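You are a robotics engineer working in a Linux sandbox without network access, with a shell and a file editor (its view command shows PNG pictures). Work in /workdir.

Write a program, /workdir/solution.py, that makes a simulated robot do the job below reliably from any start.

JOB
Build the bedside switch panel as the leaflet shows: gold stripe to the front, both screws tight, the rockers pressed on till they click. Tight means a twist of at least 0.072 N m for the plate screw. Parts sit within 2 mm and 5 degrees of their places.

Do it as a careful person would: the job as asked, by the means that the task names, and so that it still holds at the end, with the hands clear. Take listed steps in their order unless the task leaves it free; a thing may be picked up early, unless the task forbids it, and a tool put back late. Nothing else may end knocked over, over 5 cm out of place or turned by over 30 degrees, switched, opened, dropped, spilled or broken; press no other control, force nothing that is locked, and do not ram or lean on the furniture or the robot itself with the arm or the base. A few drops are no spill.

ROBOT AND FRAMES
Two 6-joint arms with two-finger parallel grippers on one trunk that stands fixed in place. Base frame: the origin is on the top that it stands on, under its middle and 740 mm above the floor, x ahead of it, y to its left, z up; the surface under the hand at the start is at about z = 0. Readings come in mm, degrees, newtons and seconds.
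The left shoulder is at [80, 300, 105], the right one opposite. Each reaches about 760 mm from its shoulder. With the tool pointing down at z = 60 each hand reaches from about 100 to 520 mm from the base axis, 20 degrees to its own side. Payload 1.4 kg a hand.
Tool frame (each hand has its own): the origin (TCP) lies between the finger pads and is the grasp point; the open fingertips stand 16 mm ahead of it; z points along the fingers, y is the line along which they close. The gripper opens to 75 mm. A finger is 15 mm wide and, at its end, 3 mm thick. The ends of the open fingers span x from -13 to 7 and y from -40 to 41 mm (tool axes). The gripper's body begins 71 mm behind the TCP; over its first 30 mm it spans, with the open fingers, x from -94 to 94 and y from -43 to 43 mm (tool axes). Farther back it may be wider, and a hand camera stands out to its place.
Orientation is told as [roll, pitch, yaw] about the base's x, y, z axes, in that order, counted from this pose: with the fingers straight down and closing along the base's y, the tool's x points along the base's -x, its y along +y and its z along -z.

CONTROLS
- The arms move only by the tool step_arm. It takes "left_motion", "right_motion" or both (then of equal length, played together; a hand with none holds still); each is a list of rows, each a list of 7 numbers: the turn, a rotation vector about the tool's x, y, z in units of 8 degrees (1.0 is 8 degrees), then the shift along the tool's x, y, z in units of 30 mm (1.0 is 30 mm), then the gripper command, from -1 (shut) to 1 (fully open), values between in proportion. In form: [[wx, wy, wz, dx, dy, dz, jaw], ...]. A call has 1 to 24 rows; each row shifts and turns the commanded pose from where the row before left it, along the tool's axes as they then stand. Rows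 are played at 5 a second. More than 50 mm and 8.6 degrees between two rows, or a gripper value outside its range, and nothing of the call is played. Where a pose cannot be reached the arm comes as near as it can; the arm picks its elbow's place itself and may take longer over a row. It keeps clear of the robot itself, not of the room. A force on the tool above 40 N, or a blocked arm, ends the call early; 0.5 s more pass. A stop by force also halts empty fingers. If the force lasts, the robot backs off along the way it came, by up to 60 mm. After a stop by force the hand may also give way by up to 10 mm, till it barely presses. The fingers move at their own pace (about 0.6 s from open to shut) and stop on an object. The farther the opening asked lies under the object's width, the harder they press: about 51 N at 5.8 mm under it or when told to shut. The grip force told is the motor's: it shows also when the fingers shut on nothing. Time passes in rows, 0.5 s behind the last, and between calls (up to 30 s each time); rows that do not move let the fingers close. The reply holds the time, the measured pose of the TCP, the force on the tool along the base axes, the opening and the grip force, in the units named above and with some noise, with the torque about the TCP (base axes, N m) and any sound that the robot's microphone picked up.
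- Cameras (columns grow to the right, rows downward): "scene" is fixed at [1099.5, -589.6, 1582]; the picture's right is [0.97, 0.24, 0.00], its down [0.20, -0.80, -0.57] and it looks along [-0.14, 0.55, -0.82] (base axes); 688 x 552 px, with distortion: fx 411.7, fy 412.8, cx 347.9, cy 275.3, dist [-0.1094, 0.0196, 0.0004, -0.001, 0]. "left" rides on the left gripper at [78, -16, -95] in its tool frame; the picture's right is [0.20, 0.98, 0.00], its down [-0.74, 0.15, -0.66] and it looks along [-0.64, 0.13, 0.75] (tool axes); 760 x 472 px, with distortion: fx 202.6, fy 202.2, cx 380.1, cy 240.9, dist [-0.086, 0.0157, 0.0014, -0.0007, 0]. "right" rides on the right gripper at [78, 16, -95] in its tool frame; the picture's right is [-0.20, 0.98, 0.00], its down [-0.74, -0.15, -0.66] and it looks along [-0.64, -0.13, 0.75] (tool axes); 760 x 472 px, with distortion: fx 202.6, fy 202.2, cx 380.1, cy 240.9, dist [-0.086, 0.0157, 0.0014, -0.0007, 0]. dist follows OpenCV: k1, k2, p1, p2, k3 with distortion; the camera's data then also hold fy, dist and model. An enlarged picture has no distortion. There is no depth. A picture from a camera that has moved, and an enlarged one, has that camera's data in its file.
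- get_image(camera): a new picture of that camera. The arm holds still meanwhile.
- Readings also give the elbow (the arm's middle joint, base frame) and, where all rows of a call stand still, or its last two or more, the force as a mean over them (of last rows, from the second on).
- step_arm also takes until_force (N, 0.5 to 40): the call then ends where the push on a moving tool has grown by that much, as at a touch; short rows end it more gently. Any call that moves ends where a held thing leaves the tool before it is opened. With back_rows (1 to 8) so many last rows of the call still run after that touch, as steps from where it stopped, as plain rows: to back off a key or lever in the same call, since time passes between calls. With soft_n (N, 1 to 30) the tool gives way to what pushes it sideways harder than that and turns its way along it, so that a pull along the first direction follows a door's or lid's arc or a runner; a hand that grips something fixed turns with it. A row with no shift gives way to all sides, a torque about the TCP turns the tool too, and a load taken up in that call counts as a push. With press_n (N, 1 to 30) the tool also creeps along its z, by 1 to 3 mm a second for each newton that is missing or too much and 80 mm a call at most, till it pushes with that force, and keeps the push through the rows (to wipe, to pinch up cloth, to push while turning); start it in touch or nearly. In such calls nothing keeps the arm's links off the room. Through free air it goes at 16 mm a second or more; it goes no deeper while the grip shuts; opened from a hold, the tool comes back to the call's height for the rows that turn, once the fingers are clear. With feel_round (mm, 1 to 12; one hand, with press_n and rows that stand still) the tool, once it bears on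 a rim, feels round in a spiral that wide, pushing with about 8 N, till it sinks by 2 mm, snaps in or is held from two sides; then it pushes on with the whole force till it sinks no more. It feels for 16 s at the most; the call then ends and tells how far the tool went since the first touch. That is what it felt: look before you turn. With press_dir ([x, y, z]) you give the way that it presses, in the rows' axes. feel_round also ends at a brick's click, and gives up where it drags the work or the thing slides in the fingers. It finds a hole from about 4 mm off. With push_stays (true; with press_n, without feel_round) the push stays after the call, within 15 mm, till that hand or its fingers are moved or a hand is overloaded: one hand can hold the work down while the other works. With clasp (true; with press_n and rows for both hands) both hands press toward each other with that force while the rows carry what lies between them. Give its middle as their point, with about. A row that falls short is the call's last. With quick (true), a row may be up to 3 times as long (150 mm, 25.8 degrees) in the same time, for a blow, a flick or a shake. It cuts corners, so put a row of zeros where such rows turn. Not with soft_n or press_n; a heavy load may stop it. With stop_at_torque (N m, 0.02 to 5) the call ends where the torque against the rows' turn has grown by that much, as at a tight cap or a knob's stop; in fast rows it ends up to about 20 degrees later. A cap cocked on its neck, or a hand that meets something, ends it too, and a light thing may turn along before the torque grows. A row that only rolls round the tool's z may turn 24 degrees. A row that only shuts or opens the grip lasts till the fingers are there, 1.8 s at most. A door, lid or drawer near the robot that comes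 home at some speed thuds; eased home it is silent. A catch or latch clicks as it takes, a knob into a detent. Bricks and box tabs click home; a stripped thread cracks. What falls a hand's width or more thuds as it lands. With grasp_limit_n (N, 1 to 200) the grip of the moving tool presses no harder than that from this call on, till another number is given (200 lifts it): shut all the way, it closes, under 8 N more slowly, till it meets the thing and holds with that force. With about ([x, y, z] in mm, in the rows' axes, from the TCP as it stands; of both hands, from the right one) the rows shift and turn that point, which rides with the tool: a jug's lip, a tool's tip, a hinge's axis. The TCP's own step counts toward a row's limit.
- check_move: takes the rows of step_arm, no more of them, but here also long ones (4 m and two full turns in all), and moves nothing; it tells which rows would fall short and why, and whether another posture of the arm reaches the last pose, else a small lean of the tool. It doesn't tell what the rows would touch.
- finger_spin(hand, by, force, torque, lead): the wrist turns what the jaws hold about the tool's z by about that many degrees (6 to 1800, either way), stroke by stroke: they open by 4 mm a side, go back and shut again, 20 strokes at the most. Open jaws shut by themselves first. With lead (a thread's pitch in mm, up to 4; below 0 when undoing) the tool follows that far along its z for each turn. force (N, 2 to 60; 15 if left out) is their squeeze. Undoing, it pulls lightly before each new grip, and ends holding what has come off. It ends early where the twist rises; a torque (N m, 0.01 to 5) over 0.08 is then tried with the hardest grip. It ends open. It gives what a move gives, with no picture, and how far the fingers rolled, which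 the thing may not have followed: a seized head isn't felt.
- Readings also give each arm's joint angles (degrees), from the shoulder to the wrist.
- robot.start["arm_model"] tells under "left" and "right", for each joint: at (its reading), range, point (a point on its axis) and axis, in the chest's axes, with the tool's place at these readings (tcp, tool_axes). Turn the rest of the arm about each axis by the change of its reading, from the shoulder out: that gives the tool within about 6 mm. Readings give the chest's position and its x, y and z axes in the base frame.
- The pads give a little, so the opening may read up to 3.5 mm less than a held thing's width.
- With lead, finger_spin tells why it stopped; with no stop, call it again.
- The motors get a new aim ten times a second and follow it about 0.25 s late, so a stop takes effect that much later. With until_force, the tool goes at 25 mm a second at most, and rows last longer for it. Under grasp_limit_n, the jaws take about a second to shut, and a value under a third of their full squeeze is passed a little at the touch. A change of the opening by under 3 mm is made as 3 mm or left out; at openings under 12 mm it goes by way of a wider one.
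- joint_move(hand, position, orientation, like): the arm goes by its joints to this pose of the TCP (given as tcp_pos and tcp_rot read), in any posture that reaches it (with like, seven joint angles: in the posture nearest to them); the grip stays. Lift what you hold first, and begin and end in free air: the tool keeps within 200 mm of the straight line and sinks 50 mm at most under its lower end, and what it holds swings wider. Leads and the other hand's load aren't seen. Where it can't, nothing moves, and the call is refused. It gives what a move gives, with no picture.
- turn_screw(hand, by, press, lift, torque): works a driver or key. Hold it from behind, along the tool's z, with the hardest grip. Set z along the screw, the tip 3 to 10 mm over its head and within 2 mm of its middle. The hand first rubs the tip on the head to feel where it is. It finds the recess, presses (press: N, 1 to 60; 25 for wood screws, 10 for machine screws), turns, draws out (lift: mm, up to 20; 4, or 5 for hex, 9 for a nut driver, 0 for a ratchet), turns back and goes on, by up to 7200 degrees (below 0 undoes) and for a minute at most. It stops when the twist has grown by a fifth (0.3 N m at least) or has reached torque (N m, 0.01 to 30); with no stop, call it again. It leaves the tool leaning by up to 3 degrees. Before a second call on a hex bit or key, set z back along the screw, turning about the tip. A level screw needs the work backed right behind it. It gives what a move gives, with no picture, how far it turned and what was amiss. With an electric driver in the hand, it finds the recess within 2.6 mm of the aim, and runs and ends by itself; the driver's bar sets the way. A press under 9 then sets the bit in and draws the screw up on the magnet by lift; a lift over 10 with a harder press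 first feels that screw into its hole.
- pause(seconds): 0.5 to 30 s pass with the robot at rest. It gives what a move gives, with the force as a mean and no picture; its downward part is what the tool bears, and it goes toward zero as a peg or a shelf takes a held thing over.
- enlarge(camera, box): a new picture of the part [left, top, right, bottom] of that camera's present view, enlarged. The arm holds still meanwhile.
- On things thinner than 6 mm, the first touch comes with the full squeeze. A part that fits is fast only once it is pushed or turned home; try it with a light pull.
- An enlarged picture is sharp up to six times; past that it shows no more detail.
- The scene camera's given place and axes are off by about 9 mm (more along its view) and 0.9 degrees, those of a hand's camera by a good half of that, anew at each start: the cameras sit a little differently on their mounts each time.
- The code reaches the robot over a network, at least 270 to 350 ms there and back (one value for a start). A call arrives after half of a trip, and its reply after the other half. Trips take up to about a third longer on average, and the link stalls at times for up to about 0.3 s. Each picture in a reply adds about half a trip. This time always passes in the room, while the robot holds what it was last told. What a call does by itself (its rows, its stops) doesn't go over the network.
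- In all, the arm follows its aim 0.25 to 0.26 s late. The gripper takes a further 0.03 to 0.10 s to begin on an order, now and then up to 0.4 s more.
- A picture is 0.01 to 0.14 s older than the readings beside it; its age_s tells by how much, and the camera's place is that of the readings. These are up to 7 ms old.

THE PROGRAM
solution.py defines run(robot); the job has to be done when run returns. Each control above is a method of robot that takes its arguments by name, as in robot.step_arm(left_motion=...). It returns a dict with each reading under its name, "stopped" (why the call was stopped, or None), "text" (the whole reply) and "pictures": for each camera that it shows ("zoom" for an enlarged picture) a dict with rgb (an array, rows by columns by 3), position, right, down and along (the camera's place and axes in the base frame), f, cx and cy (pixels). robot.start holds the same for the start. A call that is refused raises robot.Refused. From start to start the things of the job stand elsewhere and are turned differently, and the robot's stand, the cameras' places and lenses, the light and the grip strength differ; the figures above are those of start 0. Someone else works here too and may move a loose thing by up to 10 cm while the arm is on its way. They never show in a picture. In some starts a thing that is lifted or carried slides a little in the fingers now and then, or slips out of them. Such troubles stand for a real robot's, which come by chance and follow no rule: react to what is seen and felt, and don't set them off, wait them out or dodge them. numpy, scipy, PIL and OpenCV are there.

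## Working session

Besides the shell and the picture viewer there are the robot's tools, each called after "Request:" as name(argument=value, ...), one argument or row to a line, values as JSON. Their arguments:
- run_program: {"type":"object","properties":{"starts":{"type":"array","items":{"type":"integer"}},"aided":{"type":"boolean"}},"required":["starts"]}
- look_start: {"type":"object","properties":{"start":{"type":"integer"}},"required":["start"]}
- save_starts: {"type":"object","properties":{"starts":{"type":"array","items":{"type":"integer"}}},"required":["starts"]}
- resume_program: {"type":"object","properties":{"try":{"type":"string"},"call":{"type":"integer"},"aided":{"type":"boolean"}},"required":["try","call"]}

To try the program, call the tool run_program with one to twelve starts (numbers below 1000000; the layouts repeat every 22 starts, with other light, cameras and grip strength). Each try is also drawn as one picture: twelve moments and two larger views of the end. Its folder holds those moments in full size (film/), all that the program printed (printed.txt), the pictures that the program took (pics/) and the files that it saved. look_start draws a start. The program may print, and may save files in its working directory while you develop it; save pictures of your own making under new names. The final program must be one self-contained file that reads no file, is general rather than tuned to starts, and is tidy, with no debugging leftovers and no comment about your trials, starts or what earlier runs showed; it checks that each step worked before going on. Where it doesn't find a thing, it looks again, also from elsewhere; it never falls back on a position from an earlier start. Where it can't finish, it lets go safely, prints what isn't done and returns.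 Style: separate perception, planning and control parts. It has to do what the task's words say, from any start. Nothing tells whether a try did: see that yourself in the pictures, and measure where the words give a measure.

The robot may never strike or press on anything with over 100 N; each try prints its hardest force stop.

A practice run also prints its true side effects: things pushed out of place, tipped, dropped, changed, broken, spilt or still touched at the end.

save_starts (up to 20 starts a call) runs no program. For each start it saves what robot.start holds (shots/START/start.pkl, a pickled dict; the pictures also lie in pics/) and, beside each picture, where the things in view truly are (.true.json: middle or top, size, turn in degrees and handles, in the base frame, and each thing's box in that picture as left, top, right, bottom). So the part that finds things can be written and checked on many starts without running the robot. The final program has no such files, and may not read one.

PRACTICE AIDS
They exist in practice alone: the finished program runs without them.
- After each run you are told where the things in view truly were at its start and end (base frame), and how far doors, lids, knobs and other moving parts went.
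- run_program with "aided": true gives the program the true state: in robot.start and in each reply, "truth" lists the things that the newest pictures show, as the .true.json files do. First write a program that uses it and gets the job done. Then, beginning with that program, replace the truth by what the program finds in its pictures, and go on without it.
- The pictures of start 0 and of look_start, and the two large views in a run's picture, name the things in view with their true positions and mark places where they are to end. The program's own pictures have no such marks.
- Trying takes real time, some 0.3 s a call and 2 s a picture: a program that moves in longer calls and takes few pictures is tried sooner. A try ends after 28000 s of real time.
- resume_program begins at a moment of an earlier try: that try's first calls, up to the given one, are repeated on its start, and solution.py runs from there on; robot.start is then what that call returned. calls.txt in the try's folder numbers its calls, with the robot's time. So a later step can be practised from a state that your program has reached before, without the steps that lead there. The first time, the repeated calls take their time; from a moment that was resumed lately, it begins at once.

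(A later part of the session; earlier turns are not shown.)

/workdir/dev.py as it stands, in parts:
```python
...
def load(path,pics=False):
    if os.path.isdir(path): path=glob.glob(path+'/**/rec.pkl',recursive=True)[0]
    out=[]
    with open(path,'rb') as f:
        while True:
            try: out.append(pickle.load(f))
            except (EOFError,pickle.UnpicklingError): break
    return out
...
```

```bash
cd /workdir; cat > tmp/j7.py <<'E'
import pickle,numpy as np
D=pickle.load(open('data/seq.pkl','rb'))
f=lambda v:' '.join(f'{x:5.1f}' for x in v)
for run in('037_start99','037_start91','037_start108'):
  s=D[run];print(run)
  for (a,b) in zip(s,s[1:]):
    n,name,kw,r=b;p=a[3]
    if name=='joint_move':
        h=kw['hand'];o='left' if h=='right' else 'right';A=np.array
        print(n,h[0],'dt %.1f'%(r['time_s']-p['time_s']),'gap',n-a[0],'cmd-prev',f(A(kw['position'])-p[h+'_tcp_pos']),'| moved',f(A(r[h+'_tcp_pos'])-p[h+'_tcp_pos']),'| other',f(A(r[o+'_tcp_pos'])-p[o+'_tcp_pos']),'z',r[h+'_tcp_pos'][2],r[o+'_tcp_pos'][2])
E
./py tmp/j7.py; sed -n 1,220p src/screw.py
```

```text
037_start99
1 l dt 1.0 gap 1 cmd-prev   0.0  -0.0   0.0 | moved   0.0   0.0   0.0 | other   0.0   0.0   0.0 z 115.9 123.5
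14 r dt 1.0 gap 1 cmd-prev   0.0  -0.1   0.0 | moved   0.0   0.0   0.0 | other   0.0  -0.2   0.2 z 123.5 231.4
27 r dt 11.1 gap 1 cmd-prev   0.0  -0.0  -0.0 | moved   0.4   0.3   1.6 | other   0.1   0.0   0.9 z 232.8 237.4
108 l dt 1.0 gap 1 cmd-prev  -2.6   1.6 -12.1 | moved  -0.8   0.6  -2.0 | other   0.0  -0.1  -0.1 z 241.3 204.9
633 r dt 1.1 gap 1 cmd-prev   2.7   5.3  -3.5 | moved   1.1   1.2  -3.6 | other  -0.1   0.1   0.0 z 204.9 199.7
685 l dt 1.1 gap 1 cmd-prev   5.5  -2.8   0.1 | moved   0.4  -1.6  -0.3 | other   0.0  -0.1   0.2 z 199.3 204.7
757 l dt 1.0 gap 1 cmd-prev  -0.0   0.0  -0.0 | moved   0.3  -0.4  -0.5 | other   0.0   0.0   0.0 z 81.3 214.8
827 l dt 1.0 gap 1 cmd-prev  -0.0  -0.0  -0.0 | moved   0.5   0.2  -0.5 | other   0.0   0.0   0.0 z 85.5 215.0
836 l dt 1.0 gap 1 cmd-prev   0.0  -0.0  -0.0 | moved   0.0  -0.8  -0.1 | other   0.0   0.0   0.0 z 81.5 215.1
862 r dt 1.1 gap 1 cmd-prev  -0.2   2.7 -11.1 | moved  -0.4   1.0  -0.9 | other   0.0   0.2   0.2 z 214.7 203.3
889 l dt 1.2 gap 1 cmd-prev  -0.5  -2.1  -7.4 | moved   0.0  -1.4  -0.7 | other   0.1  -0.2   0.2 z 209.8 204.5
1143 l dt 1.0 gap 1 cmd-prev   1.9  -0.7   0.1 | moved   0.0  -0.1  -0.4 | other   0.0   0.0   0.0 z 90.3 217.7
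1160 l dt 2.5 gap 2 cmd-prev   3.9  -1.5   0.2 | moved   0.4   0.5  -0.2 | other   0.0   0.0   0.0 z 86.5 217.9
1188 l dt 2.5 gap 2 cmd-prev   1.0  -0.7   0.1 | moved   2.4   0.2   0.0 | other   0.0   0.0   0.0 z 83.1 218.0
1211 r dt 1.0 gap 1 cmd-prev   1.3   5.0 -13.7 | moved  -1.3   1.3  -4.3 | other   0.0   0.1   0.0 z 213.7 202.9
1222 l dt 1.2 gap 1 cmd-prev   1.1  -1.1   0.1 | moved   0.5  -1.3  -0.4 | other  -0.2  -0.1  -0.1 z 202.4 203.2
037_start91
1 l dt 1.0 gap 1 cmd-prev  -0.0   0.0  -0.0 | moved   0.0   0.0   0.0 | other   0.0   0.0   0.0 z 105.4 121.7
14 r dt 1.1 gap 1 cmd-prev   0.0  -0.1   0.0 | moved   0.0   0.0   0.0 | other   0.3  -0.1   0.6 z 121.7 233.2
27 r dt 10.1 gap 1 cmd-prev   0.0  -0.0   0.0 | moved   0.4  -0.1   1.1 | other   0.3  -0.1   0.8 z 232.2 238.0
119 r dt 1.1 gap 1 cmd-prev  -0.0  -0.0  -0.0 | moved   0.4   0.3   0.5 | other   0.0   0.0   0.0 z 92.9 244.1
177 l dt 1.0 gap 1 cmd-prev  -2.5   0.8 -11.6 | moved  -0.1   0.7  -1.2 | other  -0.1  -0.1   0.2 z 243.0 203.7
352 l dt 1.1 gap 1 cmd-prev   0.0   0.0   0.0 | moved   0.5   0.4   0.2 | other   0.0   0.0   0.0 z 76.7 207.4
449 r dt 1.0 gap 1 cmd-prev   1.3   4.7  -4.5 | moved   0.5   1.2  -2.0 | other  -0.1   0.2   0.0 z 206.0 203.2
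504 l dt 1.0 gap 1 cmd-prev   5.7  -3.3  -1.3 | moved   0.3  -1.7  -0.8 | other  -0.1  -0.1   0.0 z 203.7 205.1
640 l dt 1.0 gap 1 cmd-prev   0.0   0.0  -0.0 | moved   0.2   0.1  -0.9 | other   0.0   0.0   0.0 z 87.0 206.7
669 r dt 1.1 gap 1 cmd-prev   7.9   3.7  -1.5 | moved   0.5   1.3  -1.0 | other   0.0   0.0   0.1 z 205.6 205.0
680 l dt 1.0 gap 1 cmd-prev  -0.3  -1.0  -3.2 | moved   0.1  -1.6  -0.8 | other  -0.1  -0.1   0.1 z 207.3 204.0
690 r dt 1.0 gap 1 cmd-prev  -0.8   1.4  -1.4 | moved  -0.1   1.1   0.2 | other   0.0   1.1   0.1 z 205.5 202.7
710 l dt 1.2 gap 1 cmd-prev   1.8  -2.2  -0.3 | moved   0.1  -1.1  -0.7 | other  -0.1  -0.2   0.2 z 202.2 203.3
829 l dt 1.1 gap 1 cmd-prev  -0.0   0.0  -0.0 | moved   0.1  -0.1  -0.8 | other   0.0   0.0   0.0 z 87.3 214.6
872 l dt 1.0 gap 1 cmd-prev   0.0   0.0  -0.0 | moved  -0.3   0.1  -0.5 | other   0.0   0.0   0.0 z 94.4 214.5
893 l dt 2.5 gap 2 cmd-prev  -1.2  -0.2   0.1 | moved   0.9   0.0  -0.4 | other  -0.1   0.0   0.0 z 85.1 214.5
919 l dt 2.3 gap 2 cmd-prev  -1.4  -0.3   0.1 | moved  -0.4   0.2  -1.2 | other  -0.1   0.0   0.0 z 82.1 214.5
037_start108
1 l dt 1.0 gap 1 cmd-prev   0.0   0.0   0.0 | moved   0.0   0.0   0.0 | other   0.0   0.0   0.0 z 103.1 124.0
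14 r dt 1.0 gap 1 cmd-prev   0.0  -0.1  -0.0 | moved   0.0   0.0   0.0 | other   0.1   0.0   0.1 z 124.0 231.6
27 r dt 9.9 gap 1 cmd-prev   0.0  -0.0   0.0 | moved   0.2   0.2   0.3 | other   0.0  -0.3   0.8 z 233.6 236.6
140 l dt 1.0 gap 1 cmd-prev  -1.7   1.2 -11.0 | moved   0.1   1.0  -0.7 | other  -0.1  -0.1   0.0 z 241.8 202.3
419 r dt 1.0 gap 1 cmd-prev   4.8   3.9  -4.7 | moved   0.7   1.3  -2.6 | other  -0.1   0.1   0.0 z 204.4 204.1
476 l dt 1.1 gap 1 cmd-prev   5.1  -2.9  -1.0 | moved   0.2  -1.6   0.3 | other   0.0   0.0   0.2 z 205.4 207.5
691 r dt 1.1 gap 1 cmd-prev   3.3   3.0 -10.3 | moved   0.9   1.1  -3.1 | other  -0.3   0.1  -0.1 z 214.5 200.6
719 l dt 1.2 gap 1 cmd-prev   2.9  -1.6  -0.5 | moved   0.3  -1.5  -0.1 | other   0.0  -0.1   0.2 z 201.1 205.3


# ======================================================================================
# Control: the screws
# ======================================================================================


class Finisher(Builder):
    """Runs the screws in with the fingers."""

    THREAD, PITCH = SHANK - (COVER_TOP - LEDGE), 0.8
    TIGHT, TOO_TIGHT = 0.072, 0.17

    def __init__(self, robot):
        super().__init__(robot)
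        self.turns, self.twists = 0.0, []

    def sight_screw(self, arm, block, hole):
        """Where the tip of the screw in this hole of the block is, as the arm's camera sees it from here."""
        shape = Shape().add(BLOCK.shape)
        for at in self.scene.racked:
            shape.add(SCREW.shape, pose(at))
        for shift in (5, 12):
            shot = arm.look(apply(block.pose, np.vstack([BLOCK.corners_out(shift, shift + 2, 0), BLOCK.corners + 17 * Z])))
            fit = spot(arm.calibration, shot, shape, block.pose, shift, shift)
            self.robot.note('sight', kind=BLOCK.name, guess=block.pose, fit=fit.pose, support=fit.support, amount=fit.amount, camera=shot.camera, tool=arm.tool, width=arm.width) #dev
            if fit.support > 0.28 + shift / 200:
                break
        else:
            raise Trouble("the screws' block is not where it was")
        block.pose = level_pose(fit.pose, block.pose[2, 3])
        own = refine(SCREW.shape, pose(apply(fit.pose, hole)), shot.pictures, [0.5, 0.5] + [0.05] * 4, [(BLOCK.shape, fit.pose)], reach=1)
        self.robot.note('sight', kind=SCREW.name, guess=pose(apply(fit.pose, hole)), fit=own.pose, support=own.support, amount=own.amount, camera=shot.camera, tool=arm.tool, width=arm.width) #dev
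        return own.pose[:3, 3]

    def screw_in_hand(self, arm, held, shot):
        tool = shot.camera @ inv(arm.calibration.lens)
        fit = spot_held_screw(shot, tool, held)
        self.robot.note('held', kind=SCREW.name, guess=tool @ held, fit=fit.pose, support=fit.support, amount=fit.amount, camera=shot.camera, tool=tool, width=arm.width) #dev
        if not arm.holding:
            raise Trouble("the screw is not in the hand")
        return inv(tool) @ fit.pose if fit.support > 0.3 else held

    def take_screw(self, arm, grip):
        """Draw a screw out of its block and return its pose in the tool's frame."""
        scene, deeper, opening = self.scene, shifted(grip.pose, -2.5 * Z), 22
        if not scene.loose(BLOCK) or not scene.racked:
            raise Trouble("no screw is found")
        block, hole = scene.loose(BLOCK)[0], scene.racked[0]
        tip, obstacles = apply(block.pose, hole), scene.obstacles(hole)

        def room(yaw):
            poses = [flat_pose(*(tip + h * Z), yaw) @ deeper for h in (6, 30)]
            return min(min(arm.margin(T) - 4, arm.clearance(T, obstacles, opening), 9) for T in poses)

        yaw = max(range(-180, 180, 10), key=lambda yaw: room(yaw) - abs(yaw) / 100)
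        self.robot.note('screwpick', yaw=yaw, room=room(yaw)) #dev
        self.use(arm).opening = opening
        arm.travel(shifted(flat_pose(*tip, yaw) @ deeper, 28 * Z), scene.obstacles())
        T = flat_pose(*self.sight_screw(arm, block, hole), yaw)
        arm.land(T @ deeper, shifted(T @ deeper, 12 * Z), TIP, (1.2, 1.0))
        if not self.grip_head(arm):
            scene.racked = scene.racked[::-1] if len(scene.racked) > 1 else [other for other in BLOCK_HOLES if other is not hole]
            raise Trouble("the screw was not gripped")
        held = inv(arm.tool) @ T
        held[1, 3] = 0
        arm.take(hole)
        arm.carry(SCREW, held)
        arm.glide(shifted(arm.tool, 30 * Z), 8)
        return self.screw_in_hand(arm, held, arm.look(apply(arm.tool @ held, SCREW.corners_out(8, 8, 4))))

    @staticmethod
    def grip_head(arm):
        arm.fingers(0)
        return abs(arm.width - 2 * HEAD + 0.8) < 2.0

    def see_hole(self, arm, seat, hole, shift, held=None):
        """A picture of the cover round a screw's seat, and that seat's pose in it; `hole` is the pose expected."""
        near = apply(hole, [(-np.sign(seat[0, 3]) * x, y, SHANK) for x in (-18, 32) for y in both(44)])
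        others = [] if held is None else [(SCREW.shape, arm.tool @ held)]
        shape = Shape().add(self.scene.assembly_shape(only=COVER), inv(seat))
        for reach in (shift, 12):
            shot = arm.look(np.vstack([near] + [apply(T, SCREW.corners) for _, T in others]))
            fit = spot(arm.calibration, shot, shape, hole, reach, reach / 4 + 0.5, others)
            self.robot.note('seat', kind=SCREW.name, guess=hole, fit=fit.pose, support=fit.support, amount=fit.amount, camera=shot.camera, tool=arm.tool, width=arm.width, held=held, seat=seat, inside=[(COVER.name, COVER.seats[0])]) #dev
            if fit.support > 0.45:
                return shot, fit.pose
        raise Trouble("the cover is not where it was")

    def start_screw(self, arm, seat, spin, held):
        """Bring a held screw to its thread, if need be after finding the box anew; returns the seat's pose as the arm sees it."""
        for attempt in range(4):
            try:
                return self.lower_screw(arm, seat, spin, held)
            except Trouble:
                print(self.robot.n, sys.exc_info()[1]) #dev
                if not arm.holding or attempt == 3:
                    raise
                arm.glide(arm.over(arm.tool, 25))
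                self.see_box(arm, 15, 6)

    def lower_screw(self, arm, seat, spin, held):
        """Lower a held screw through the cover and the grid."""
        def over(height, aside=(0, 0)):
            return flat_pose(*(hole[:3, 3] + (*aside, height)), spin.first) @ inv(held)

        def offset():
            return (arm.tool @ held - hole)[:3, 3]

        hole, rests = self.scene.box @ seat, 0
        arm.travel(arm.over(over(SHANK), 16), self.scene.obstacles(arm.taken[0]))
        hole = self.see_hole(arm, seat, hole, 5, held)[1]
        for attempt in range(12):
            aside = rot("z", 137 * rests)[:2, 0] * np.clip(0.5 * rests - 1, 0, 2.5)
            arm.land(over(SHANK + 3, aside), over(SHANK + 11, aside), held[:3, 3], (0.9, 1.2))
            shot, hole = self.see_hole(arm, seat, hole, 1.5, held)
            held = self.screw_in_hand(arm, held, shot)
            log = [offset()] #dev
            arm.glide(over(SHANK - 4, aside), 3)
            log.append(offset()) #dev
            if offset()[2] > SHANK - 2.2:
                # The tip rests on the cover, which shows how far along the line of sight it truly is.
                shot, hole = self.see_hole(arm, seat, hole, 1.5, held)
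                ray = (arm.tool @ held - shot.camera)[:3, 3]
                slide = 0.7 * np.clip(SHANK - offset()[2], -2, 2) * ray / ray[2]
                held, rests = self.screw_in_hand(arm, inv(arm.tool) @ shifted(arm.tool @ held, slide), shot), rests + 1
                log += [slide, offset()] #dev
                self.robot.note('insert', kind=SCREW.name, log=np.array(log), short=-1) #dev
                continue
            for trial in range(4):
                if trial == 2:
                    arm.bear([rot("z", angle) @ (1.8, 0, -2.5) for angle in range(0, 721, 45)] + [-2 * Z], held[:3, 3])
                elif trial:
                    aside = np.clip(aside - 0.7 * offset()[:2], -2.5, 2.5)
                    arm.glide(over(offset()[2] + 3, aside), 3)
                arm.glide(over(self.THREAD - 3, aside), 3)
                log.append(offset()) #dev
                if offset()[2] < self.THREAD + 2.2:
                    self.robot.note('insert', kind=SCREW.name, log=np.array(log), short=0) #dev
                    return hole
            self.robot.note('insert', kind=SCREW.name, log=np.array(log), short=-2) #dev
        raise Trouble("the screw does not find its hole")

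    def screw_height(self, arm, seat, hole):
        """How far a screw's head stands above the cover, and its seat's pose as the arm sees it."""
        shot, hole = self.see_hole(arm, seat, hole, 1.5)
        fit = locate(SCREW.shape, pose(hole[:3, 3] + 4 * Z), shot.pictures, lattice(x=(0.5, 0.5), y=(0.5, 0.5), z=(6, 0.5)), 0.5,
                     [0.4, 0.4, 5, 0.05, 0.05, 0.05], [(COVER.shape, hole @ inv(seat) @ COVER.seats[0])])
        self.robot.note('check', kind=SCREW.name, guess=pose(hole[:3, 3]), fit=fit.pose, support=fit.support, amount=fit.amount, camera=shot.camera, tool=arm.tool, width=arm.width) #dev
        return fit.pose[2, 3] - hole[2, 3], hole

    @staticmethod
    def sweep(arm, spin, point, angles, push=0.0, **options):
        path = [arm.joints(spin.tool(point, turned)) for turned in np.linspace(*angles, 15)[1:]]
        return arm.drive(path, 38, [arm.bias(-push * Z, TIP, q) for q in path], **options)

    def stroke(self, arm, spin, point):
        """Grip a screw's head, turn it, note the wrist's twist, open and go back; returns the turns made."""
        if arm.opening:
            miss = arm.miss(spin.tool(point), TIP)[:3]
            if np.hypot(*miss[:2]) > 2 or abs(miss[2]) > 1.2:
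                arm.land(spin.tool(point), spin.tool(point + 7 * Z), TIP, (1.5, 1.0))
            if not self.grip_head(arm):
                self.robot.note('misgrip', width=arm.width) #dev
                arm.release(spin.OPEN, 12)
                return 0.0
        done = self.sweep(arm, spin, point, (0, spin.sweep), 2.5, stop_at_torque=self.TOO_TIGHT)
        angle = wrap(spin.first - yaw_of(arm.tool @ inv(spin.grip.pose)) - 90) + 90
        if done:
            self.twists.append(abs(arm.lag[5]) * Arm.STIFFNESS[5])
        elif self.twists and "torque" in (arm.stopped or ""):
            self.twists.append(np.median(self.twists) + 1.2 * self.TIGHT)
        r = self.robot._last #dev
        self.robot.note('stroke', turned=angle, turns=self.turns + angle / 360, tip=(arm.tool @ inv(spin.grip.pose))[:3, 3] - point, lag=arm.lag[5], torque=r['left_torque'][2] * 100, grip=r['left_grasp_force'], width=arm.width) #dev
        arm.fingers(spin.OPEN)
        if not done:
            arm.glide(shifted(arm.tool, 12 * Z))
            arm.resume()
        self.sweep(arm, spin, point + (0.5 if done else 12) * Z, (angle, 0))
        return angle / 360

    def firm(self):
        """Whether the whole thread has been run down and the last strokes met a twist beyond that of the free ones."""
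        spare = self.turns - self.THREAD / self.PITCH
        if spare < -0.25 or not self.twists:
            return False
        return min(self.twists[-2:]) - np.median(self.twists) > self.TIGHT or spare > 2

    def tighten(self, arm, seat, hole, spin):
        """Turn a screw till it is firm and its head is seen to be down."""
        height, misses = max(self.THREAD - self.PITCH * self.turns, 0), 0
        for count in range(int(14 * 360 / spin.sweep)):
            turns = self.stroke(arm, spin, hole[:3, 3] + max(height - 2.5, 0.3) * Z)
            self.turns, height, misses = self.turns + turns, height - self.PITCH * turns, 0 if turns else misses + 1
            if misses > 4:
                break
            if count % 3 == 0 or not turns or self.firm():
                seen, hole = self.screw_height(arm, seat, hole)
                if self.firm() and seen < min(self.turns - 4.8, 3.5):
                    return
                height = np.clip(seen - 2, height, 10)
        raise Trouble("the screw does not come tight")

    def fit_screw(self, arm, seat):
        scene = self.scene
        spin = best_spinning(scene, arm, seat)
        if spin is None:
            raise Trouble("the screw's hole is out of reach")
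        self.robot.note('spin', lean=spin.grip.lean, first=spin.first, sweep=spin.sweep, give=scene.give) #dev
        if scene.seated_at(seat):
            self.use(arm).opening = spin.OPEN
            arm.travel(arm.over(spin.tool((scene.box @ seat)[:3, 3]), 25), scene.obstacles())
            hole = self.see_hole(arm, seat, scene.box @ seat, 5)[1]
        else:
            hole, screw = self.start_screw(arm, seat, spin, self.take_screw(arm, spin.grip)), Thing(SCREW, None)
            scene.racked.remove(arm.taken[0])
            scene.things.append(screw)
            screw.seat, arm.taken, arm.load, self.turns, self.twists = seat, None, NO_LOAD, 0.0, []
        self.tighten(arm, seat, hole, spin)
        arm.release(spin.OPEN, 20)
```

```bash
cd /workdir; cat src/survey.py src/find.py
```

```text
# ======================================================================================
# Control: getting to know the arms and the table
# ======================================================================================


class Surveyor(Bench):
    """Calibrates each arm on what it sees, and keeps the list of the things that lie about."""

    POSTURES = np.array([(40, 13, 91, 66, 120, -108), (-5, 18, 70, 78, 79, -14), (-4, 26, 68, 58, 60, 106), (-30, 17, 81, 76, 71, 97)], float)
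    STOCK = {"left": {SWITCH: 5, JACK: 1, SOCKET: 1, DRIVER: 1, BLOCK: 1, ROCKER: 5}, "right": {GRID: 1, COVER: 1, TERMINAL: 1}}
    TELLS = {BOX: ((100, 134), both(30), (40, 47)), GRID: ((60, 128), both(30), (5,)),
             COVER: (both(30), both(52), (8,)), JACK: (both(14), both(20), (MODULE_TOP,))}

    def __init__(self, robot):
        super().__init__(robot)
        self.dice, self.homes = np.random.default_rng(0), {}
        self.unknown = Obstacles().add(np.eye(4), (330, 700), both(600), (0, 140))
        self.unknown.add(flat_pose(318, 0, 0, 90) @ LEANING, both(245), (0, 305), (-25, 0))

    def tour(self, arm, obstacles, elsewhere):
        """Wide pictures of the arm's half of the table, from the usual postures or from others near them."""
        shots = []
        for q in self.POSTURES:
            others = (q + self.dice.uniform(-1, 1, 6) * (6, 4, 4, 4, 9, 6) for _ in range(50 * elsewhere))
            poses = (T for T in map(arm.calibration.tool, others) if arm.clearance(T, obstacles, 75) > 8)
            arm.travel(next(poses, arm.calibration.tool(q)), obstacles)
            shots.append(arm.look(None))
        return shots

    def get_bearings(self):
        """Calibrate both arms and find everything."""
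        for arm in self.arms:
            arm.resume()
            arm.glide(pose(np.r_[arm.tool[:2, 3] + (20, 0), 190], rot("y", -15) @ DOWN), 30)
            for attempt in range(4):
                shots = self.tour(arm, self.unknown, attempt > 0)
                if self.calibrate(arm, shots):
                    break
            else:
                raise Trouble(f"the {arm.side} camera does not show the box, its tray and the leaflet")
            arm.travel(arm.calibration.tool(self.REST - (0, 5, 0, 0, 0, 0)), self.unknown)
        self.yard, self.homes = Yard(self.scene, self.arms), dict(self.leaflets)
        self.see_box(self.right, 10, 4)
        self.scene.box = self.turned_right(self.right, BOX, self.scene.box)

    def calibrate(self, arm, shots):
        """Start an arm's calibration afresh from its fingers, the box and the things on its tray; False if one is not seen."""
        arm.calibration = calibration = Calibration(arm.kinematics, arm.calibration.mount)
        arm.survey = survey = Survey(calibration)
        pics = [shot.pictures[0] for shot in shots]
        for pic in pics:
            pic.pose, pic.hidden_by = calibration.lens, []
        fit = locate(hand_shape(arm.width), np.eye(4), pics, lattice(x=(9, 3), y=(9, 1.5), z=(9, 3)), 1.5, [5, 5, 5, 0.7, 0.7, 0.7])
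        survey.add_fingers(calibration.lens, fit)
        survey.adjust()
        over_yard = arm.aim(shots[2])
        offsets = lattice(x=(9, 3), y=(9, 3), z=(16, 4), roll=(3, 3), pitch=(3, 3), yaw=(3, 1.5))
        fit = max((locate(BOX.shape, T, over_yard.pictures, offsets, 2.5, [20] * 3 + [5] * 3)
                   for T in scan(BOX.shape, over_yard.pictures, self.YARD, 0, 5, 3)), key=lambda fit: fit.support)
        self.robot.note('find', what='box', fit=fit.pose, support=fit.support) #dev
        if fit.support < 0.5:
            return False
        survey.add("box", 0.0, over_yard, fit)
        survey.adjust()
        tray = scan(TRAY, self.aimed(arm, shots), ((400, 560), arm.kinematics.sign * np.array([200, 440])), 0, 5, 1)[0]
        tray = flat_pose(*tray[:3, 3], 90 + wrap(yaw_of(tray), 90))
        if self.learn(arm, shots[::-1], "tray", TRAY, tray, 6) < 2:
            return False
        self.scene.trays[arm.side] = survey.places["tray"]
        if not self.find_leaflet(arm, shots, flat_pose(305, 0, 0, 90)):
            return False
        for thing in self.stock(arm, shots):
            if thing.kind is not DRIVER:
                self.learn(arm, shots, object(), thing.kind.shape, thing.pose, 3)
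        survey.forget("tray")
        survey.adjust()
        self.scene.box = level_pose(survey.places["box"], 0)
        self.take_in(arm, shots)
        return self.find_leaflet(arm, shots, self.scene.leaflet)

    @staticmethod
    def aimed(arm, shots):
        return [arm.aim(shot).pictures[0] for shot in shots]

    def learn(self, arm, shots, key, shape, T, shift):
        """Adjust the calibration to a thing near T in each shot that shows it well; returns how many did."""
        count = 0
        for shot in shots:
            if arm.aim(shot).pictures[0].open_view(apply(T, shape.corners)).mean() > 0.45:
                fit = spot(arm.calibration, shot, shape, arm.survey.places.get(key, T), shift, 2)
                if fit.support > 0.5:
                    arm.survey.add(key, T[2, 3], shot, fit)
                    arm.survey.adjust(1)
                    count += 1
        return count

    def find_leaflet(self, arm, shots, guess):
        offsets = lattice(x=(24, 4), y=(60, 4), yaw=(6, 1.5))
        fit = locate(LEAFLET, guess, self.aimed(arm, shots), offsets, 3, [50, 50, 0.3, 0.1, 0.1, 5])
        self.robot.note('find', what='leaflet', fit=fit.pose, support=fit.support) #dev
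        if fit.support > 0.45:
            self.scene.leaflet = self.leaflets[arm.side] = level_pose(fit.pose, 0)
        return fit.support > 0.45

    def wanted(self, arm):
        """How many things of each kind should lie loose on the arm's side."""
        return {kind: count - len(self.scene.holds(kind)) for kind, count in self.STOCK[arm.side].items()}

    def stock(self, arm, shots):
        """The loose things on the arm's side that these shots show."""
        pics, found = self.aimed(arm, shots), []
        known = [] if self.scene.box is None else [Thing(BOX, self.scene.box)]
        for kind, count in self.wanted(arm).items():
            if count:
                found += search(kind, count, pics, ((210, 665), arm.kinematics.sign * np.array([40, 570])), self.scene, known + found)
        return found

    def take_in(self, arm, shots):
        """Note where the arm's tray and the loose things on its side now are."""
        scene, found = self.scene, self.stock(arm, shots)
        fit = locate(TRAY, scene.trays[arm.side], self.aimed(arm, shots), lattice(x=(16, 2), y=(16, 2), yaw=(6, 1)), 2,
                     [15, 15, 0.3, 0.1, 0.1, 5], [(thing.kind.shape, thing.pose) for thing in found])
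        self.robot.note('find', what='tray', fit=fit.pose, support=fit.support) #dev
        if fit.support > 0.4:
            scene.trays[arm.side] = level_pose(fit.pose, 0)
        scene.renew(self.STOCK[arm.side], found)
        self.robot.note('stock', side=arm.side, things=[(t.kind.name, t.pose) for t in found]) #dev

    def complete(self, arm, kinds):
        """Whether all the loose things of these kinds have been found."""
        wanted = self.wanted(arm)
        return all(len(self.scene.loose(kind)) >= wanted[kind] for kind in kinds if kind in wanted)

    def look_round(self, arm):
        """Find the things on the arm's side anew, from more places while one is missing."""
        shots = []
        for attempt in range(3):
            shots += self.tour(self.use(arm), self.scene.obstacles(), attempt > 0)
            self.take_in(arm, shots)
            if self.complete(arm, self.STOCK[arm.side]):
                break
        self.find_leaflet(arm, shots, self.leaflets[arm.side])
        arm.leant = False

    def slide_leaflet(self, arm, y):
        """Pinch the leaflet's side edge and slide it along its foot till its middle is at about this y."""
        scene, opening = self.scene, 40
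        self.use(arm).opening, scene.give = opening, Scene.GIVES[0]
        home, edge = self.homes[arm.side], edge_grip(arm.kinematics.sign)
        grip = scene.leaflet @ edge
        shift = (home @ pose((y - home[1, 3]) * X) @ edge - grip)[:3, 3]
        arm.travel(grip @ pose(-30 * Z), scene.obstacles())
        arm.glide(grip, 12)
        arm.fingers(0)
        start = arm.tool
        if 1.5 < arm.width < 9:
            arm.shove([shifted(start, t * shift) for t in np.linspace(0, 1, 7)], [unit(shift)] * 7, 1.3, 3.5, True)
            felt = np.linalg.norm(arm.strain) / np.linalg.norm(arm.bias(unit(shift), TIP)) #dev
            arm.glide(arm.tool)
            self.robot.note('slide', width=arm.width, felt=felt, shift=shift, made=twist(inv(start) @ arm.tool), before=scene.leaflet) #dev
        made, before = (arm.tool - start)[:3, 3] * (1, 1, 0), dict(self.leaflets)
        self.leaflets[arm.side] = shifted(scene.leaflet, made)
        arm.fingers(opening)
        arm.glide(shifted(grip, made) @ pose(-30 * Z), 12)
        self.look_round(arm)
        self.leaflets = {side: scene.leaflet @ inv(before[arm.side]) @ T for side, T in before.items()}
        self.yard = Yard(scene, self.arms)

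    def turned_right(self, arm, kind, T):
        """T, or T turned half round, as close pictures of the telling end of a thing show it to be."""
        region, lead = np.array(list(itertools.product(*self.TELLS[kind])), float), 0.0
        region = min((region, region * (-1, 1, 1)), key=lambda end: np.linalg.norm(apply(T, end).mean(0) - arm.kinematics.base))
        for attempt in range(4):
            self.face(self.use(arm), apply(T, region), (170, 220, 280), skip=10 * attempt)
            shot = arm.look(apply(T, region + np.sign(region - region.mean(0)) * (8, 8, 0)))
            fit = spot(arm.calibration, shot, kind.shape, T, 5, 3)
            if fit.support > 0.4:
                lead += facing(kind.shape, fit.pose, shot.pictures)
            self.robot.note('facing', kind=kind.name, lead=lead, support=fit.support) #dev
            if abs(lead) > 0.2:
                return T @ pose(R=rot("z", 0 if lead > 0 else 180))
        raise Trouble(f"the front of the {kind.name} can't be told from its back")


# ======================================================================================
# Perception: finding the things on the table
# ======================================================================================

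# For each kind: a hue (red and blue against green, as logarithms) and the x's, y's and z at which it shows.
RED, BLUE, WHITE, ORANGE, GREEN, WOOD = (0.55, -0.17), (-0.28, 0.3), (0.02, -0.09), (0.46, -0.52), (-0.28, -0.38), (0.3, -0.42)
PAINT = {SWITCH: (RED, (0,), (-3, 0, 3), 30.5), JACK: (BLUE, both(5), both(15), MODULE_TOP),
         SOCKET: (WHITE, both(5), both(12), MODULE_TOP), ROCKER: (WHITE, both(4), (-12, 0, 12), 11),
         TERMINAL: (ORANGE, (-15, -5, 5, 15), both(5), 20), GRID: (GREEN, (-110, -50, 50, 110), both(25), 5),
         COVER: (WHITE, (-110, -50, 50, 110), both(31), 8), BLOCK: (WOOD, (-8, 0, 8), both(4), BLOCK_TOP),
         DRIVER: (RED, (-8, 0, 8), (-8, 0, 8), 100)}


def off_hue(colours, hue):
    colours = colours + 4
    return np.linalg.norm(np.clip(np.log(colours[..., ::2] / colours[..., 1:2]), -0.55, 0.55) - hue, axis=-1)


def off_colour(kind, T, pics):
    """How far the hue of a thing at T lies from that of its kind."""
    hue, xs, ys, z = PAINT[kind]
    points = apply(T, [(x, y, z) for x in xs for y in ys])
    colours = [pic.read(pic.project(points)) for pic in pics if pic.clear(points).all()]
    return off_hue(np.median(np.vstack(colours), 0), hue) if colours else 1.0


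def upper_edges(shape, spacing):
    """Points, directions (radians) and weights along the level edges of a shape that show from above."""
    e = shape.edges[(shape.edges[:, 8] > 0.9) & (shape.edges[:, 2] == shape.edges[:, 5])]
    way = e[:, 3:6] - e[:, 0:3]
    length = np.linalg.norm(way, axis=1)
    count = np.ceil(length / spacing).astype(int)
    index = np.repeat(np.arange(len(e)), count)
    fraction = np.concatenate([(np.arange(n) + 0.5) / n for n in count])
    points = e[index, 0:3] + fraction[:, None] * way[index]
    shown = ~shape.hides(points + 0.3 * Z, 1e4 * Z)
    weights = (e[:, 13] * length / count)[index][shown]
    return points[shown], np.arctan2(way[:, 1], way[:, 0])[index][shown], weights / weights.sum()


def evidence(pics, points, blur, hue):
    """At an array of points, as a mean over the pictures: edge strength along 12 level directions, then a hue's presence."""
    total, amount = np.full((13, *points.shape[:2]), 0.005), 0.05
    for pic in pics:
        uv = pic.project(points)
        dx, dy = pic.project(points + X) - uv, pic.project(points + Y) - uv
        weight = pic.open_view(points) * np.minimum(np.abs(dx[..., 0] * dy[..., 1] - dx[..., 1] * dy[..., 0]), 1)
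        shrink, maps = pic.edge_maps(max(2, round(0.75 * blur)))
        u, v = (np.clip((uv[..., i] + 0.5) / shrink + 1, 0, maps.shape[2 - i] - 1).astype(int) for i in (0, 1))
        for k, a in enumerate(np.arange(12) * np.pi / 12):
            along = np.cos(a) * dx + np.sin(a) * dy
            layer = np.round(np.arctan2(along[..., 0], -along[..., 1]) * 12 / np.pi).astype(int) % 12
            total[k] += weight * maps[layer, v, u] / 255
        total[12] += weight * np.exp(-(off_hue(pic.read(uv), hue) / 0.3) ** 2)
        amount = amount + weight
    return (total / amount).astype(np.float32)


def scan(shape, pics, area, level, blur, count, paint=(WHITE, (), (), 0)):
    """The flat poses within an area (x and y ranges) at which a shape's upper edges and paint best meet the pictures."""
    points, directions, weights = upper_edges(shape, 3 * blur)
    painted = np.array([(x, y, paint[3]) for x in paint[1] for y in paint[2]]).reshape(-1, 3)
    points, weights = np.vstack([points, painted]), np.r_[weights, np.full(len(painted), 0.3) / max(len(painted), 1)]
    radius = np.linalg.norm(points[:, :2], axis=1).max()
    rim = int(radius / blur) + 2
    xs, ys = (np.arange(min(span) - rim * blur, max(span) + rim * blur, blur) for span in area)
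    cells = np.stack(np.meshgrid(xs, ys, 0.0, indexing="ij"), -1)[:, :, 0]
    heights = np.round(points[:, 2] / blur) * blur
    plans = {h: evidence(pics, cells + (level + h) * Z, blur, paint[0]) for h in set(heights)}
    size, yaws = np.array(cells.shape[:2]) - 2 * rim, np.arange(-90, 90, np.degrees(1.1 * blur / radius))
    scores = np.zeros((len(yaws), *size), np.float32)
    for score, yaw in zip(scores, yaws):
        places = np.round((points @ rot("z", yaw).T)[:, :2] / blur).astype(int) + rim
        layers = np.r_[np.round((directions + np.radians(yaw)) * 12 / np.pi) % 12, [12] * len(painted)].astype(int)
        for (i, j), layer, h, weight in zip(places, layers, heights, weights):
            score += weight * plans[h][layer, i:i + size[0], j:j + size[1]]
    best = scores.max(0)
    peaks = np.argwhere(best == ndimage.maximum_filter(best, 5))
    peaks = peaks[np.argsort(-best[tuple(peaks.T)])[:count]]
    return [flat_pose(xs[i + rim], ys[j + rim], level, yaws[scores[:, i, j].argmax()]) for i, j in peaks]


def overlap(a, b):
    """Whether two things stand in one another's place."""
    return any((np.abs(apply(inv(one.pose), other.pose[:3, 3])[:2]) < one.kind.high[:2] + other.kind.high[:2].min() - 4).all()
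               for one, other in ((a, b), (b, a)))


def search(kind, count, pics, area, scene, known):
    """Up to `count` loose things of a kind in an area, clear of the known ones; their front may be either side."""
    rise, blur = (BATTENS / TRAY_FLOOR, 4) if kind in (GRID, COVER) else (1, 2)
    offsets, fits = lattice(x=(blur + 1, 1.5), y=(blur + 1, 1.5), yaw=(12 / blur, 6 / blur)), []
    for T in scan(kind.shape, pics, area, rise * TRAY_FLOOR, blur, 3 * count + 3, PAINT[kind]):
        T[2, 3] = rise * scene.level_at(T[:3, 3])
        taken = scene.behind_leaflet(T[:3, 3]) or any(overlap(Thing(kind, T), other) for other in known)
        if not taken and off_colour(kind, T, pics) < 0.35:
            fit = locate(kind.shape, T, pics, offsets, 1.5, [4, 4, 1, 0.2, 0.2, 6], tries=1)
            merit = fit.support - 1.5 * max(off_colour(kind, fit.pose, pics) - 0.15, 0)
            MERITS.append((kind, merit, fit, off_colour(kind, fit.pose, pics))) #dev
            if merit > 0.36 and fit.amount > 10:
                fits.append((merit, Thing(kind, flat_pose(*fit.pose[:2, 3], T[2, 3], yaw_of(fit.pose)))))
    found = []
    for _, thing in sorted(fits, key=lambda item: -item[0]):
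        if len(found) < count and not any(overlap(thing, other) for other in found):
            found.append(thing)
    return found


def facing(shape, T, pics):
    """Above 0 if the pictures show a lopsided shape turned as at T, below 0 if they show it turned half round."""
    marks, doubt = shape.lopsided(), [1, 1, 1, 0.2, 0.2, 0.5]
    one, other = (support_at(marks, refine(shape, T @ pose(R=rot("z", turn)), pics, doubt).pose, pics) for turn in (0, 180))
    return one - other
MERITS = [] #dev
```

```bash
cd /workdir; cat src/things.py src/plan3.py
```

```text
# ======================================================================================
# The kinds of parts, the ways to hold them, and what is known of the table
# ======================================================================================


class Grip:
    """A way to hold a thing. The fingers close along its y (turn 0 or 180) or along its x (90 or 270) and
    lean about that line; their lowest corner is at `floor`, and the pads' middle over `centre`."""

    PAD = np.array([(x, 0, z) for z in np.arange(15.7, -9, -0.5) for x in np.arange(6, 0.815 * z - 20.3, -0.5)])

    def __init__(self, turn, lean, centre, width, floor, top):
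        self.turn, self.lean, self.centre, self.width = turn, lean, np.array(centre, float), width
        R = rot("z", turn) @ rot("y", -lean) @ DOWN
        pad = self.PAD @ R.T
        rise = floor - pad[:, 2].min()
        touch = pad[pad[:, 2] + rise <= top].mean(0)
        self.pose = pose((centre[0] - touch[0], centre[1] - touch[1], rise), R)
        self.cost = abs(lean) + (lean / 10) ** 2 + abs(centre[0]) / 8

    def squared(self, held):
        """A thing's pose in the tool's frame once the closing pads have squared and centred it."""
        at = (*self.centre, self.pose[2, 3] - 12)
        R = from_rotvec(np.degrees(np.cross(held[:3, :3] @ self.pose[:3, 1], Y))) @ held[:3, :3]
        return pose(apply(held, at) * (1, 0, 1) - R @ at, R)


def grips(turns, centres, width, floor, top, leans=range(-25, 56, 5)):
    return [Grip(t, a, c, width, floor, top) for t in turns for c in centres for a in leans]


ACROSS_Y, ACROSS_X, MIDDLE = (0, 180), (90, 270), [(0, 0)]


class Kind:
    """A sort of part: its edges, the blocks that it fills, its places in the box and the ways to hold it.

    It meets its opening `entry` above its seat and may be let go `drop` above it. `plug` is half the size of the
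    foot that goes into the opening, or of the cavity that goes over a boss if the part is hollow."""

    def __init__(self, name, shape, blocks, seats, ways, entry=0.0, symmetric=False, drop=0.0, plug=None, hollow=False):
        self.name, self.shape, self.blocks, self.grips = name, shape, blocks, ways
        self.seats = [pose(p) for p in seats]
        self.turns = (0, 180) if symmetric else (0,)
        self.entry, self.drop, self.plug, self.hollow = entry, drop, plug, hollow
        self.low, self.high = np.min(blocks, (0, 2)), np.max(blocks, (0, 2))
        self.corners = np.array(list(itertools.product(*zip(self.low, self.high))))
        self.skin = np.array([p for xs, ys, zs in blocks for y in ys for p in spread((xs[0], y, zs[0]), (xs[1], y, zs[0]), 20)])

    def corners_out(self, *margins):
        return self.corners + np.sign(self.corners - self.corners.mean(0)) * margins

    def dipped(self, side):
        """The pose in which the plug's corner on this side hangs low, just clear of the corner that it is to meet."""
        if not side.any():
            return np.eye(4)
        corner = side * (*self.plug, 0)
        dips, aside = ((0.7, 0.7), 1.2) if self.hollow else ((0.9, 1.1), -0.7)
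        about_y, about_x = np.degrees(np.divide(dips, self.plug)) * side[:2]
        return pose(corner + aside * side, rot("y", about_y) @ rot("x", -about_x)) @ pose(-corner)


def both(half):
    return -half, half


def frame_blocks(outer, inner, zs):
    (x, y), (u, v) = outer, inner
    return [(both(x), (-y, -v), zs), (both(x), (v, y), zs), ((-x, -u), both(y), zs), ((u, x), both(y), zs)]


def module_kind(name, shape, half, slots, symmetric, extra=()):
    blocks = [(both(half), both(28), (0, FLANGE + 2)), (both(half), both(23.5), (0, MODULE_TOP)), *extra]
    ways = grips(ACROSS_Y, MIDDLE, 47, FLANGE + 5, MODULE_TOP) + grips(ACROSS_X, MIDDLE, 2 * half, FLANGE + 5, MODULE_TOP)
    return Kind(name, shape, blocks, [(x, 0, GRID_TOP - FLANGE) for x in slots], ways, FLANGE, symmetric, 9.0, (half - 1.15, 20.3))


TRAY, LEAFLET = tray_shape(), leaflet_shape()
BOX = Kind("box", box_shape(), frame_blocks(BOX_SIZE[:2] / 2, BOX_SIZE[:2] / 2 - WALL, (0, BOX_SIZE[2]))
           + [(both(134), both(52), (0, FLOOR)), ((-134, -104), both(30), (0, LEDGE)), ((104, 134), both(30), (0, LEDGE))], [],
           grips(ACROSS_Y, [(x, y) for x in range(-99, 100, 33) for y in both(50.6)], WALL, 24, 47, range(0, 41, 10)))
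TERMINAL = Kind("terminal block", terminal_shape(), [(both(26), both(10), (0, 20))], [(0, 0, FLOOR)],
                grips(ACROSS_Y, MIDDLE, 20, 11, 20) + grips(ACROSS_X, MIDDLE, 52, 11, 20), 4.6, symmetric=True, plug=(26, 10))
GRID = Kind("grid frame", grid_shape(), frame_blocks((128, 30), (98.75, 20.5), (0, 5)), [(0, 0, LEDGE)],
            grips(ACROSS_Y, [(x, 0) for x in (0, -40, 40)], 60, -2, 5)
            + grips(ACROSS_X, [(x, 0) for x in (0, -25, 25, -50, 50)], 2.5, -1.5, 5), 7.2)
SWITCH = module_kind("switch module", switch_shape(), 12.2, SLOTS[:5], True, [(both(5), both(8), (0, 30.4))])
JACK = module_kind("telephone jack module", jack_shape(), 12.2, SLOTS[5:6], False)
SOCKET = module_kind("socket module", socket_shape(), 24.7, SLOTS[6:], True)
COVER = Kind("cover plate", cover_shape(), frame_blocks(BOX_SIZE[:2] / 2, (100.75, 24.25), (0, 8)), [(0, 0, BOX_SIZE[2])],
             grips(ACROSS_Y, [(x, y) for x in (0, -40, 40) for y in both(38.4)], 28.3, 3.5, 8, range(-10, 21, 5)), 8.5, drop=7.0)
SCREW = Kind("screw", screw_shape(), [(both(3.5), both(3.5), (0, SCREW_LENGTH))], [(x, 0, COVER_TOP - SHANK) for x in both(SCREW_X)],
             grips((0,), MIDDLE, 2 * HEAD, SHANK, SCREW_LENGTH - 1, (0, 5, 10, 15, 20)), SHANK)
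BLOCK = Kind("screw block", block_shape(), [(both(36), both(11), (0, BLOCK_TOP))], [], [], symmetric=True)
DRIVER = Kind("screwdriver", driver_shape(), [(both(17), both(17), (0, 44)), (both(15), both(15), (0, 135))], [], [], symmetric=True)
ROCKER = Kind("switch rocker", rocker_shape(), [(both(11), both(22), (0, 11))], [(x, 0, GRID_TOP - FLANGE + MODULE_TOP) for x in SLOTS[:5]],
              grips(ACROSS_Y, MIDDLE, 44, 4, 11) + grips(ACROSS_X, MIDDLE, 22, 5, 11), 4.2, symmetric=True,
              plug=(5.3, 7.8), hollow=True)


def edge_grip(side):
    """The tool's pose, in the leaflet's frame, that pinches its left (1) or right (-1) edge from above and beside."""
    return LEANING @ pose((206 * side, 110, -3), rot("z", -59 * side) @ rot("x", 90) @ rot("z", 90 + 90 * side))


BIN = (150, 340), (75, 375), (0, 80)  # the corner beside the left tray, in that tray's frame


class Thing:
    """A part: its pose in the base frame while it is loose, or its seat in the box's frame once it is in."""

    def __init__(self, kind, T):
        self.kind, self.pose, self.seat = kind, T, None
        self.front_known = len(kind.turns) > 1


class Scene:
    """What is known of the table."""

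    GIVES = (-5, -2, 0, 3, 6, 10)

    def __init__(self):
        self.box, self.leaflet, self.trays, self.things = None, None, {}, []
        self.racked, self.give = list(BLOCK_HOLES), self.GIVES[0]

    def renew(self, kinds, found):
        """Replace the loose things of these kinds by those just found; a block keeps its ends apart."""
        for old, new in itertools.product(self.loose(BLOCK), found):
            if new.kind is BLOCK:
                new.pose = flat_pose(*new.pose[:3, 3], yaw_of(old.pose) + wrap(yaw_of(new.pose) - yaw_of(old.pose), 180))
        missing = {BLOCK, DRIVER} - {thing.kind for thing in found}
        self.things = [t for t in self.things if t.seat is not None or t.kind not in kinds or t.kind in missing] + found

    def surroundings(self, without=None):
        """Everything but the box and what is in it; the leaflet counts as smaller by `give`."""
        board = both(210 - self.give), (0, 297 - self.give), (-6 - abs(self.give), -self.give)
        found = Obstacles().add(self.leaflet @ LEANING, *board)
        for T in self.trays.values():
            for block in frame_blocks(TRAY_HALF, TRAY_HALF - 3, (0, TRAY_RIM)) + [(*map(both, TRAY_HALF), (0, TRAY_FLOOR))]:
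                found.add(T, *block)
        if "left" in self.trays:
            found.add(self.trays["left"], *BIN)
        for block, hole in itertools.product(self.loose(BLOCK), self.racked):
            if hole is not without:
                found.add(block.pose @ pose(hole), *SCREW.blocks[0])
        for thing in self.things:
            if thing.seat is None and thing is not without:
                for block in thing.kind.blocks:
                    found.add(thing.pose, *block)
        return found

    def fitted(self, without):
        return [(BOX, np.eye(4))] + [(t.kind, t.seat) for t in self.things if t.seat is not None and t is not without]

    def assembly(self, without=None):
        """The box and what is in it, in the box's frame."""
        found = Obstacles()
        for kind, T in self.fitted(without):
            for block in kind.blocks:
                found.add(T, *block)
        return found

    def assembly_shape(self, without=None, only=None):
        """The shape of the box and what is in it, with the edges of all kinds or of `only` one."""
        shape = Shape()
        for kind, T in self.fitted(without):
            shape.add(kind.shape, T, float(only in (None, kind)))
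        return shape

    def level_at(self, p):
        on_tray = any((np.abs(apply(inv(T), p)[:2]) < TRAY_HALF).all() for T in self.trays.values())
        return TRAY_FLOOR * on_tray

    def behind_leaflet(self, p):
        x, y, _ = apply(inv(self.leaflet), p)
        return abs(x) < 215 and y > -8

    def loose(self, kind):
        return [thing for thing in self.things if thing.kind is kind and thing.seat is None]

    def holds(self, kind):
        return [thing for thing in self.things if thing.kind is kind and thing.seat is not None]

    def seated_at(self, seat):
        return next((thing for thing in self.things if thing.seat is seat), None)

    def obstacles(self, without=None):
        return self.surroundings(without).joined(self.assembly(without), self.box)


# ======================================================================================
# Planning: grips for fitting the parts and turning the screws
# ======================================================================================


class Placing:
    """A grip that takes a thing to its seat, stopping `short` above it where the fingers have no room.
    Where that grip can't be had as the thing lies, it is taken with a `first` one and set down at `staging`."""

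    def __init__(self, thing, grip, seat, short, cost):
        self.thing, self.grip, self.seat, self.short, self.cost = thing, grip, seat, short, cost
        self.first, self.staging = None, None


class Handling:
    """Chooses how an arm is to take a thing up and bring it to a seat."""

    def __init__(self, scene, arm, thing):
        self.scene, self.arm, self.thing = scene, arm, thing
        self.obstacles, self.inside = scene.obstacles(thing), scene.assembly(thing)

    def opening(self, grip, T):
        """An opening with which the fingers can go down round the thing lying at T, or None."""
        for play in (12, 7):
            width = min(max(grip.width + play, 12), 75)
            if self.arm.reaches(T @ grip.pose, self.obstacles, width, rise=22, spare=0.2, load=NO_LOAD):
                return width
        return None

    def short(self, tool, width):
        """How far above this pose in the box's frame the fingers have to stop."""
        points, radii = self.arm.body.gripper(width + 4)
        points = apply(tool, points)
        return next((h for h in np.arange(0, 20, 0.5) if (self.inside.distance(points + h * Z) - radii).min() > 0.3), 20.0)

    def placings(self, seat, failed):
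        """The ways to hold the thing at its seat, the best first; those like the failed grips count as worse."""
        kind, around, found = self.thing.kind, self.scene.surroundings(self.thing), []
        for turn, grip in itertools.product(kind.turns, [grip for grip in kind.grips if grip.lean <= 40]):
            turned = seat @ pose(R=rot("z", turn))
            if self.arm.reaches(self.scene.box @ turned @ grip.pose, around, grip.width + 4, rise=kind.entry + 10, load=NO_LOAD):
                short = self.short(turned @ grip.pose, grip.width)
                alike = sum(other.width == grip.width and abs(other.lean - grip.lean) < 8 for other in failed)
                found.append(Placing(self.thing, grip, turned, short, grip.cost + 2.0 * short + 12 * alike))
        return sorted((placing for placing in found if placing.short <= kind.drop), key=lambda placing: placing.cost)

    def choose(self, seat, failed):
        """The best way to bring the thing to a seat, or None."""
        kind, margin, placings = self.thing.kind, self.arm.kinematics.margin, self.placings(seat, failed)
        firsts = sorted((grip for grip in kind.grips if self.opening(grip, self.thing.pose)), key=lambda grip: grip.cost)
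        direct = next((placing for placing in placings if placing.grip in firsts), None)
        if kind in (GRID, COVER):
            return direct
        spots = [flat_pose(x, self.arm.kinematics.sign * y, 0, yaw) for x, y in STAGING for yaw in range(0, 360, 15)]
        spots = [S for S in spots if self.obstacles.distance(apply(S, kind.corners * (1.3, 1.3, 0) + 8 * Z)).min() > 7.9]
        for placing in placings:
            if direct and direct.cost < placing.cost + 25:
                break
            able = [S for S in spots if margin(S @ placing.grip.pose) > 12 and self.opening(placing.grip, S)]
            for grip, S in itertools.product(firsts[:6], able):
                if margin(S @ grip.pose) > 12 and self.opening(grip, S):
                    placing.first, placing.staging, placing.cost = grip, S, placing.cost + 25
                    return placing
        return direct


def best_placing(scene, arm, kind, seat, failed):
    """The best way to bring one of the loose things of a kind to a seat, or None; sets how near the leaflet may be."""
    for thing in sorted(scene.loose(kind), key=lambda thing: abs(thing.pose[1, 3])):
        best = np.inf, None, 0
        for scene.give in Scene.GIVES:
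            risk = 4.0 * (scene.give - Scene.GIVES[0]) + 4.0 * max(scene.give, 0)
            placing = risk < best[0] and Handling(scene, arm, thing).choose(seat, failed)
            if placing and placing.cost + risk < best[0]:
                best = placing.cost + risk, placing, scene.give
        _, placing, scene.give = best
        if placing:
            return placing
    return None


class Spinning:
    """The grip with which an arm turns a screw at this seat, and the yaws between which its strokes go."""

    OPEN, LONGEST = 18.0, 170

    def __init__(self, arm, seat, obstacles):
        self.grip, self.first, self.sweep, self.merit = None, 0, 0, -20
        yaws = np.arange(-250, 181, 10)
        for grip in SCREW.grips:
            poses = [flat_pose(*seat[:3, 3], yaw) @ grip.pose for yaw in yaws]
            able = [arm.reaches(shifted(T, Z), obstacles, self.OPEN, spare=0.5, load=NO_LOAD) and
                    arm.reaches(shifted(T, 5 * Z), obstacles, self.OPEN, spare=2.5, load=NO_LOAD) for T in poses]
            for i in np.flatnonzero(able):
                sweep = min(10 * (able[i::-1] + [False]).index(False) - 10, self.LONGEST)
                merit = min(sweep, 130) + sweep / 10 - 2.5 * grip.lean + arm.kinematics.margin(poses[i]) / 50
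                if merit > self.merit and sweep >= 40 and arm.reaches(poses[i], obstacles, 0, rise=34, spare=-1, load=NO_LOAD):
                    self.grip, self.first, self.sweep, self.merit = grip, yaws[i], sweep, merit

    def tool(self, screw, turned=0.0):
        """The tool's pose on a screw whose tip is at this point, so many degrees into a stroke."""
        return flat_pose(*screw, self.first - turned) @ self.grip.pose


def best_spinning(scene, arm, seat):
    """The best way to turn the screw at a seat, or None; sets how near the leaflet may be."""
    best, started = (-np.inf, None, 0), scene.seated_at(seat)
    for scene.give in Scene.GIVES[:5]:
        spin = Spinning(arm, scene.box @ seat, scene.obstacles(started))
        if spin.grip and spin.merit - 8 * scene.give > best[0]:
            best = spin.merit - 8 * scene.give, spin, scene.give
    _, spin, scene.give = best
    return spin


STAGING = ((285, 330), (285, 390), (230, 350), (290, 280))
NO_LOAD = np.zeros((0, 4))
```

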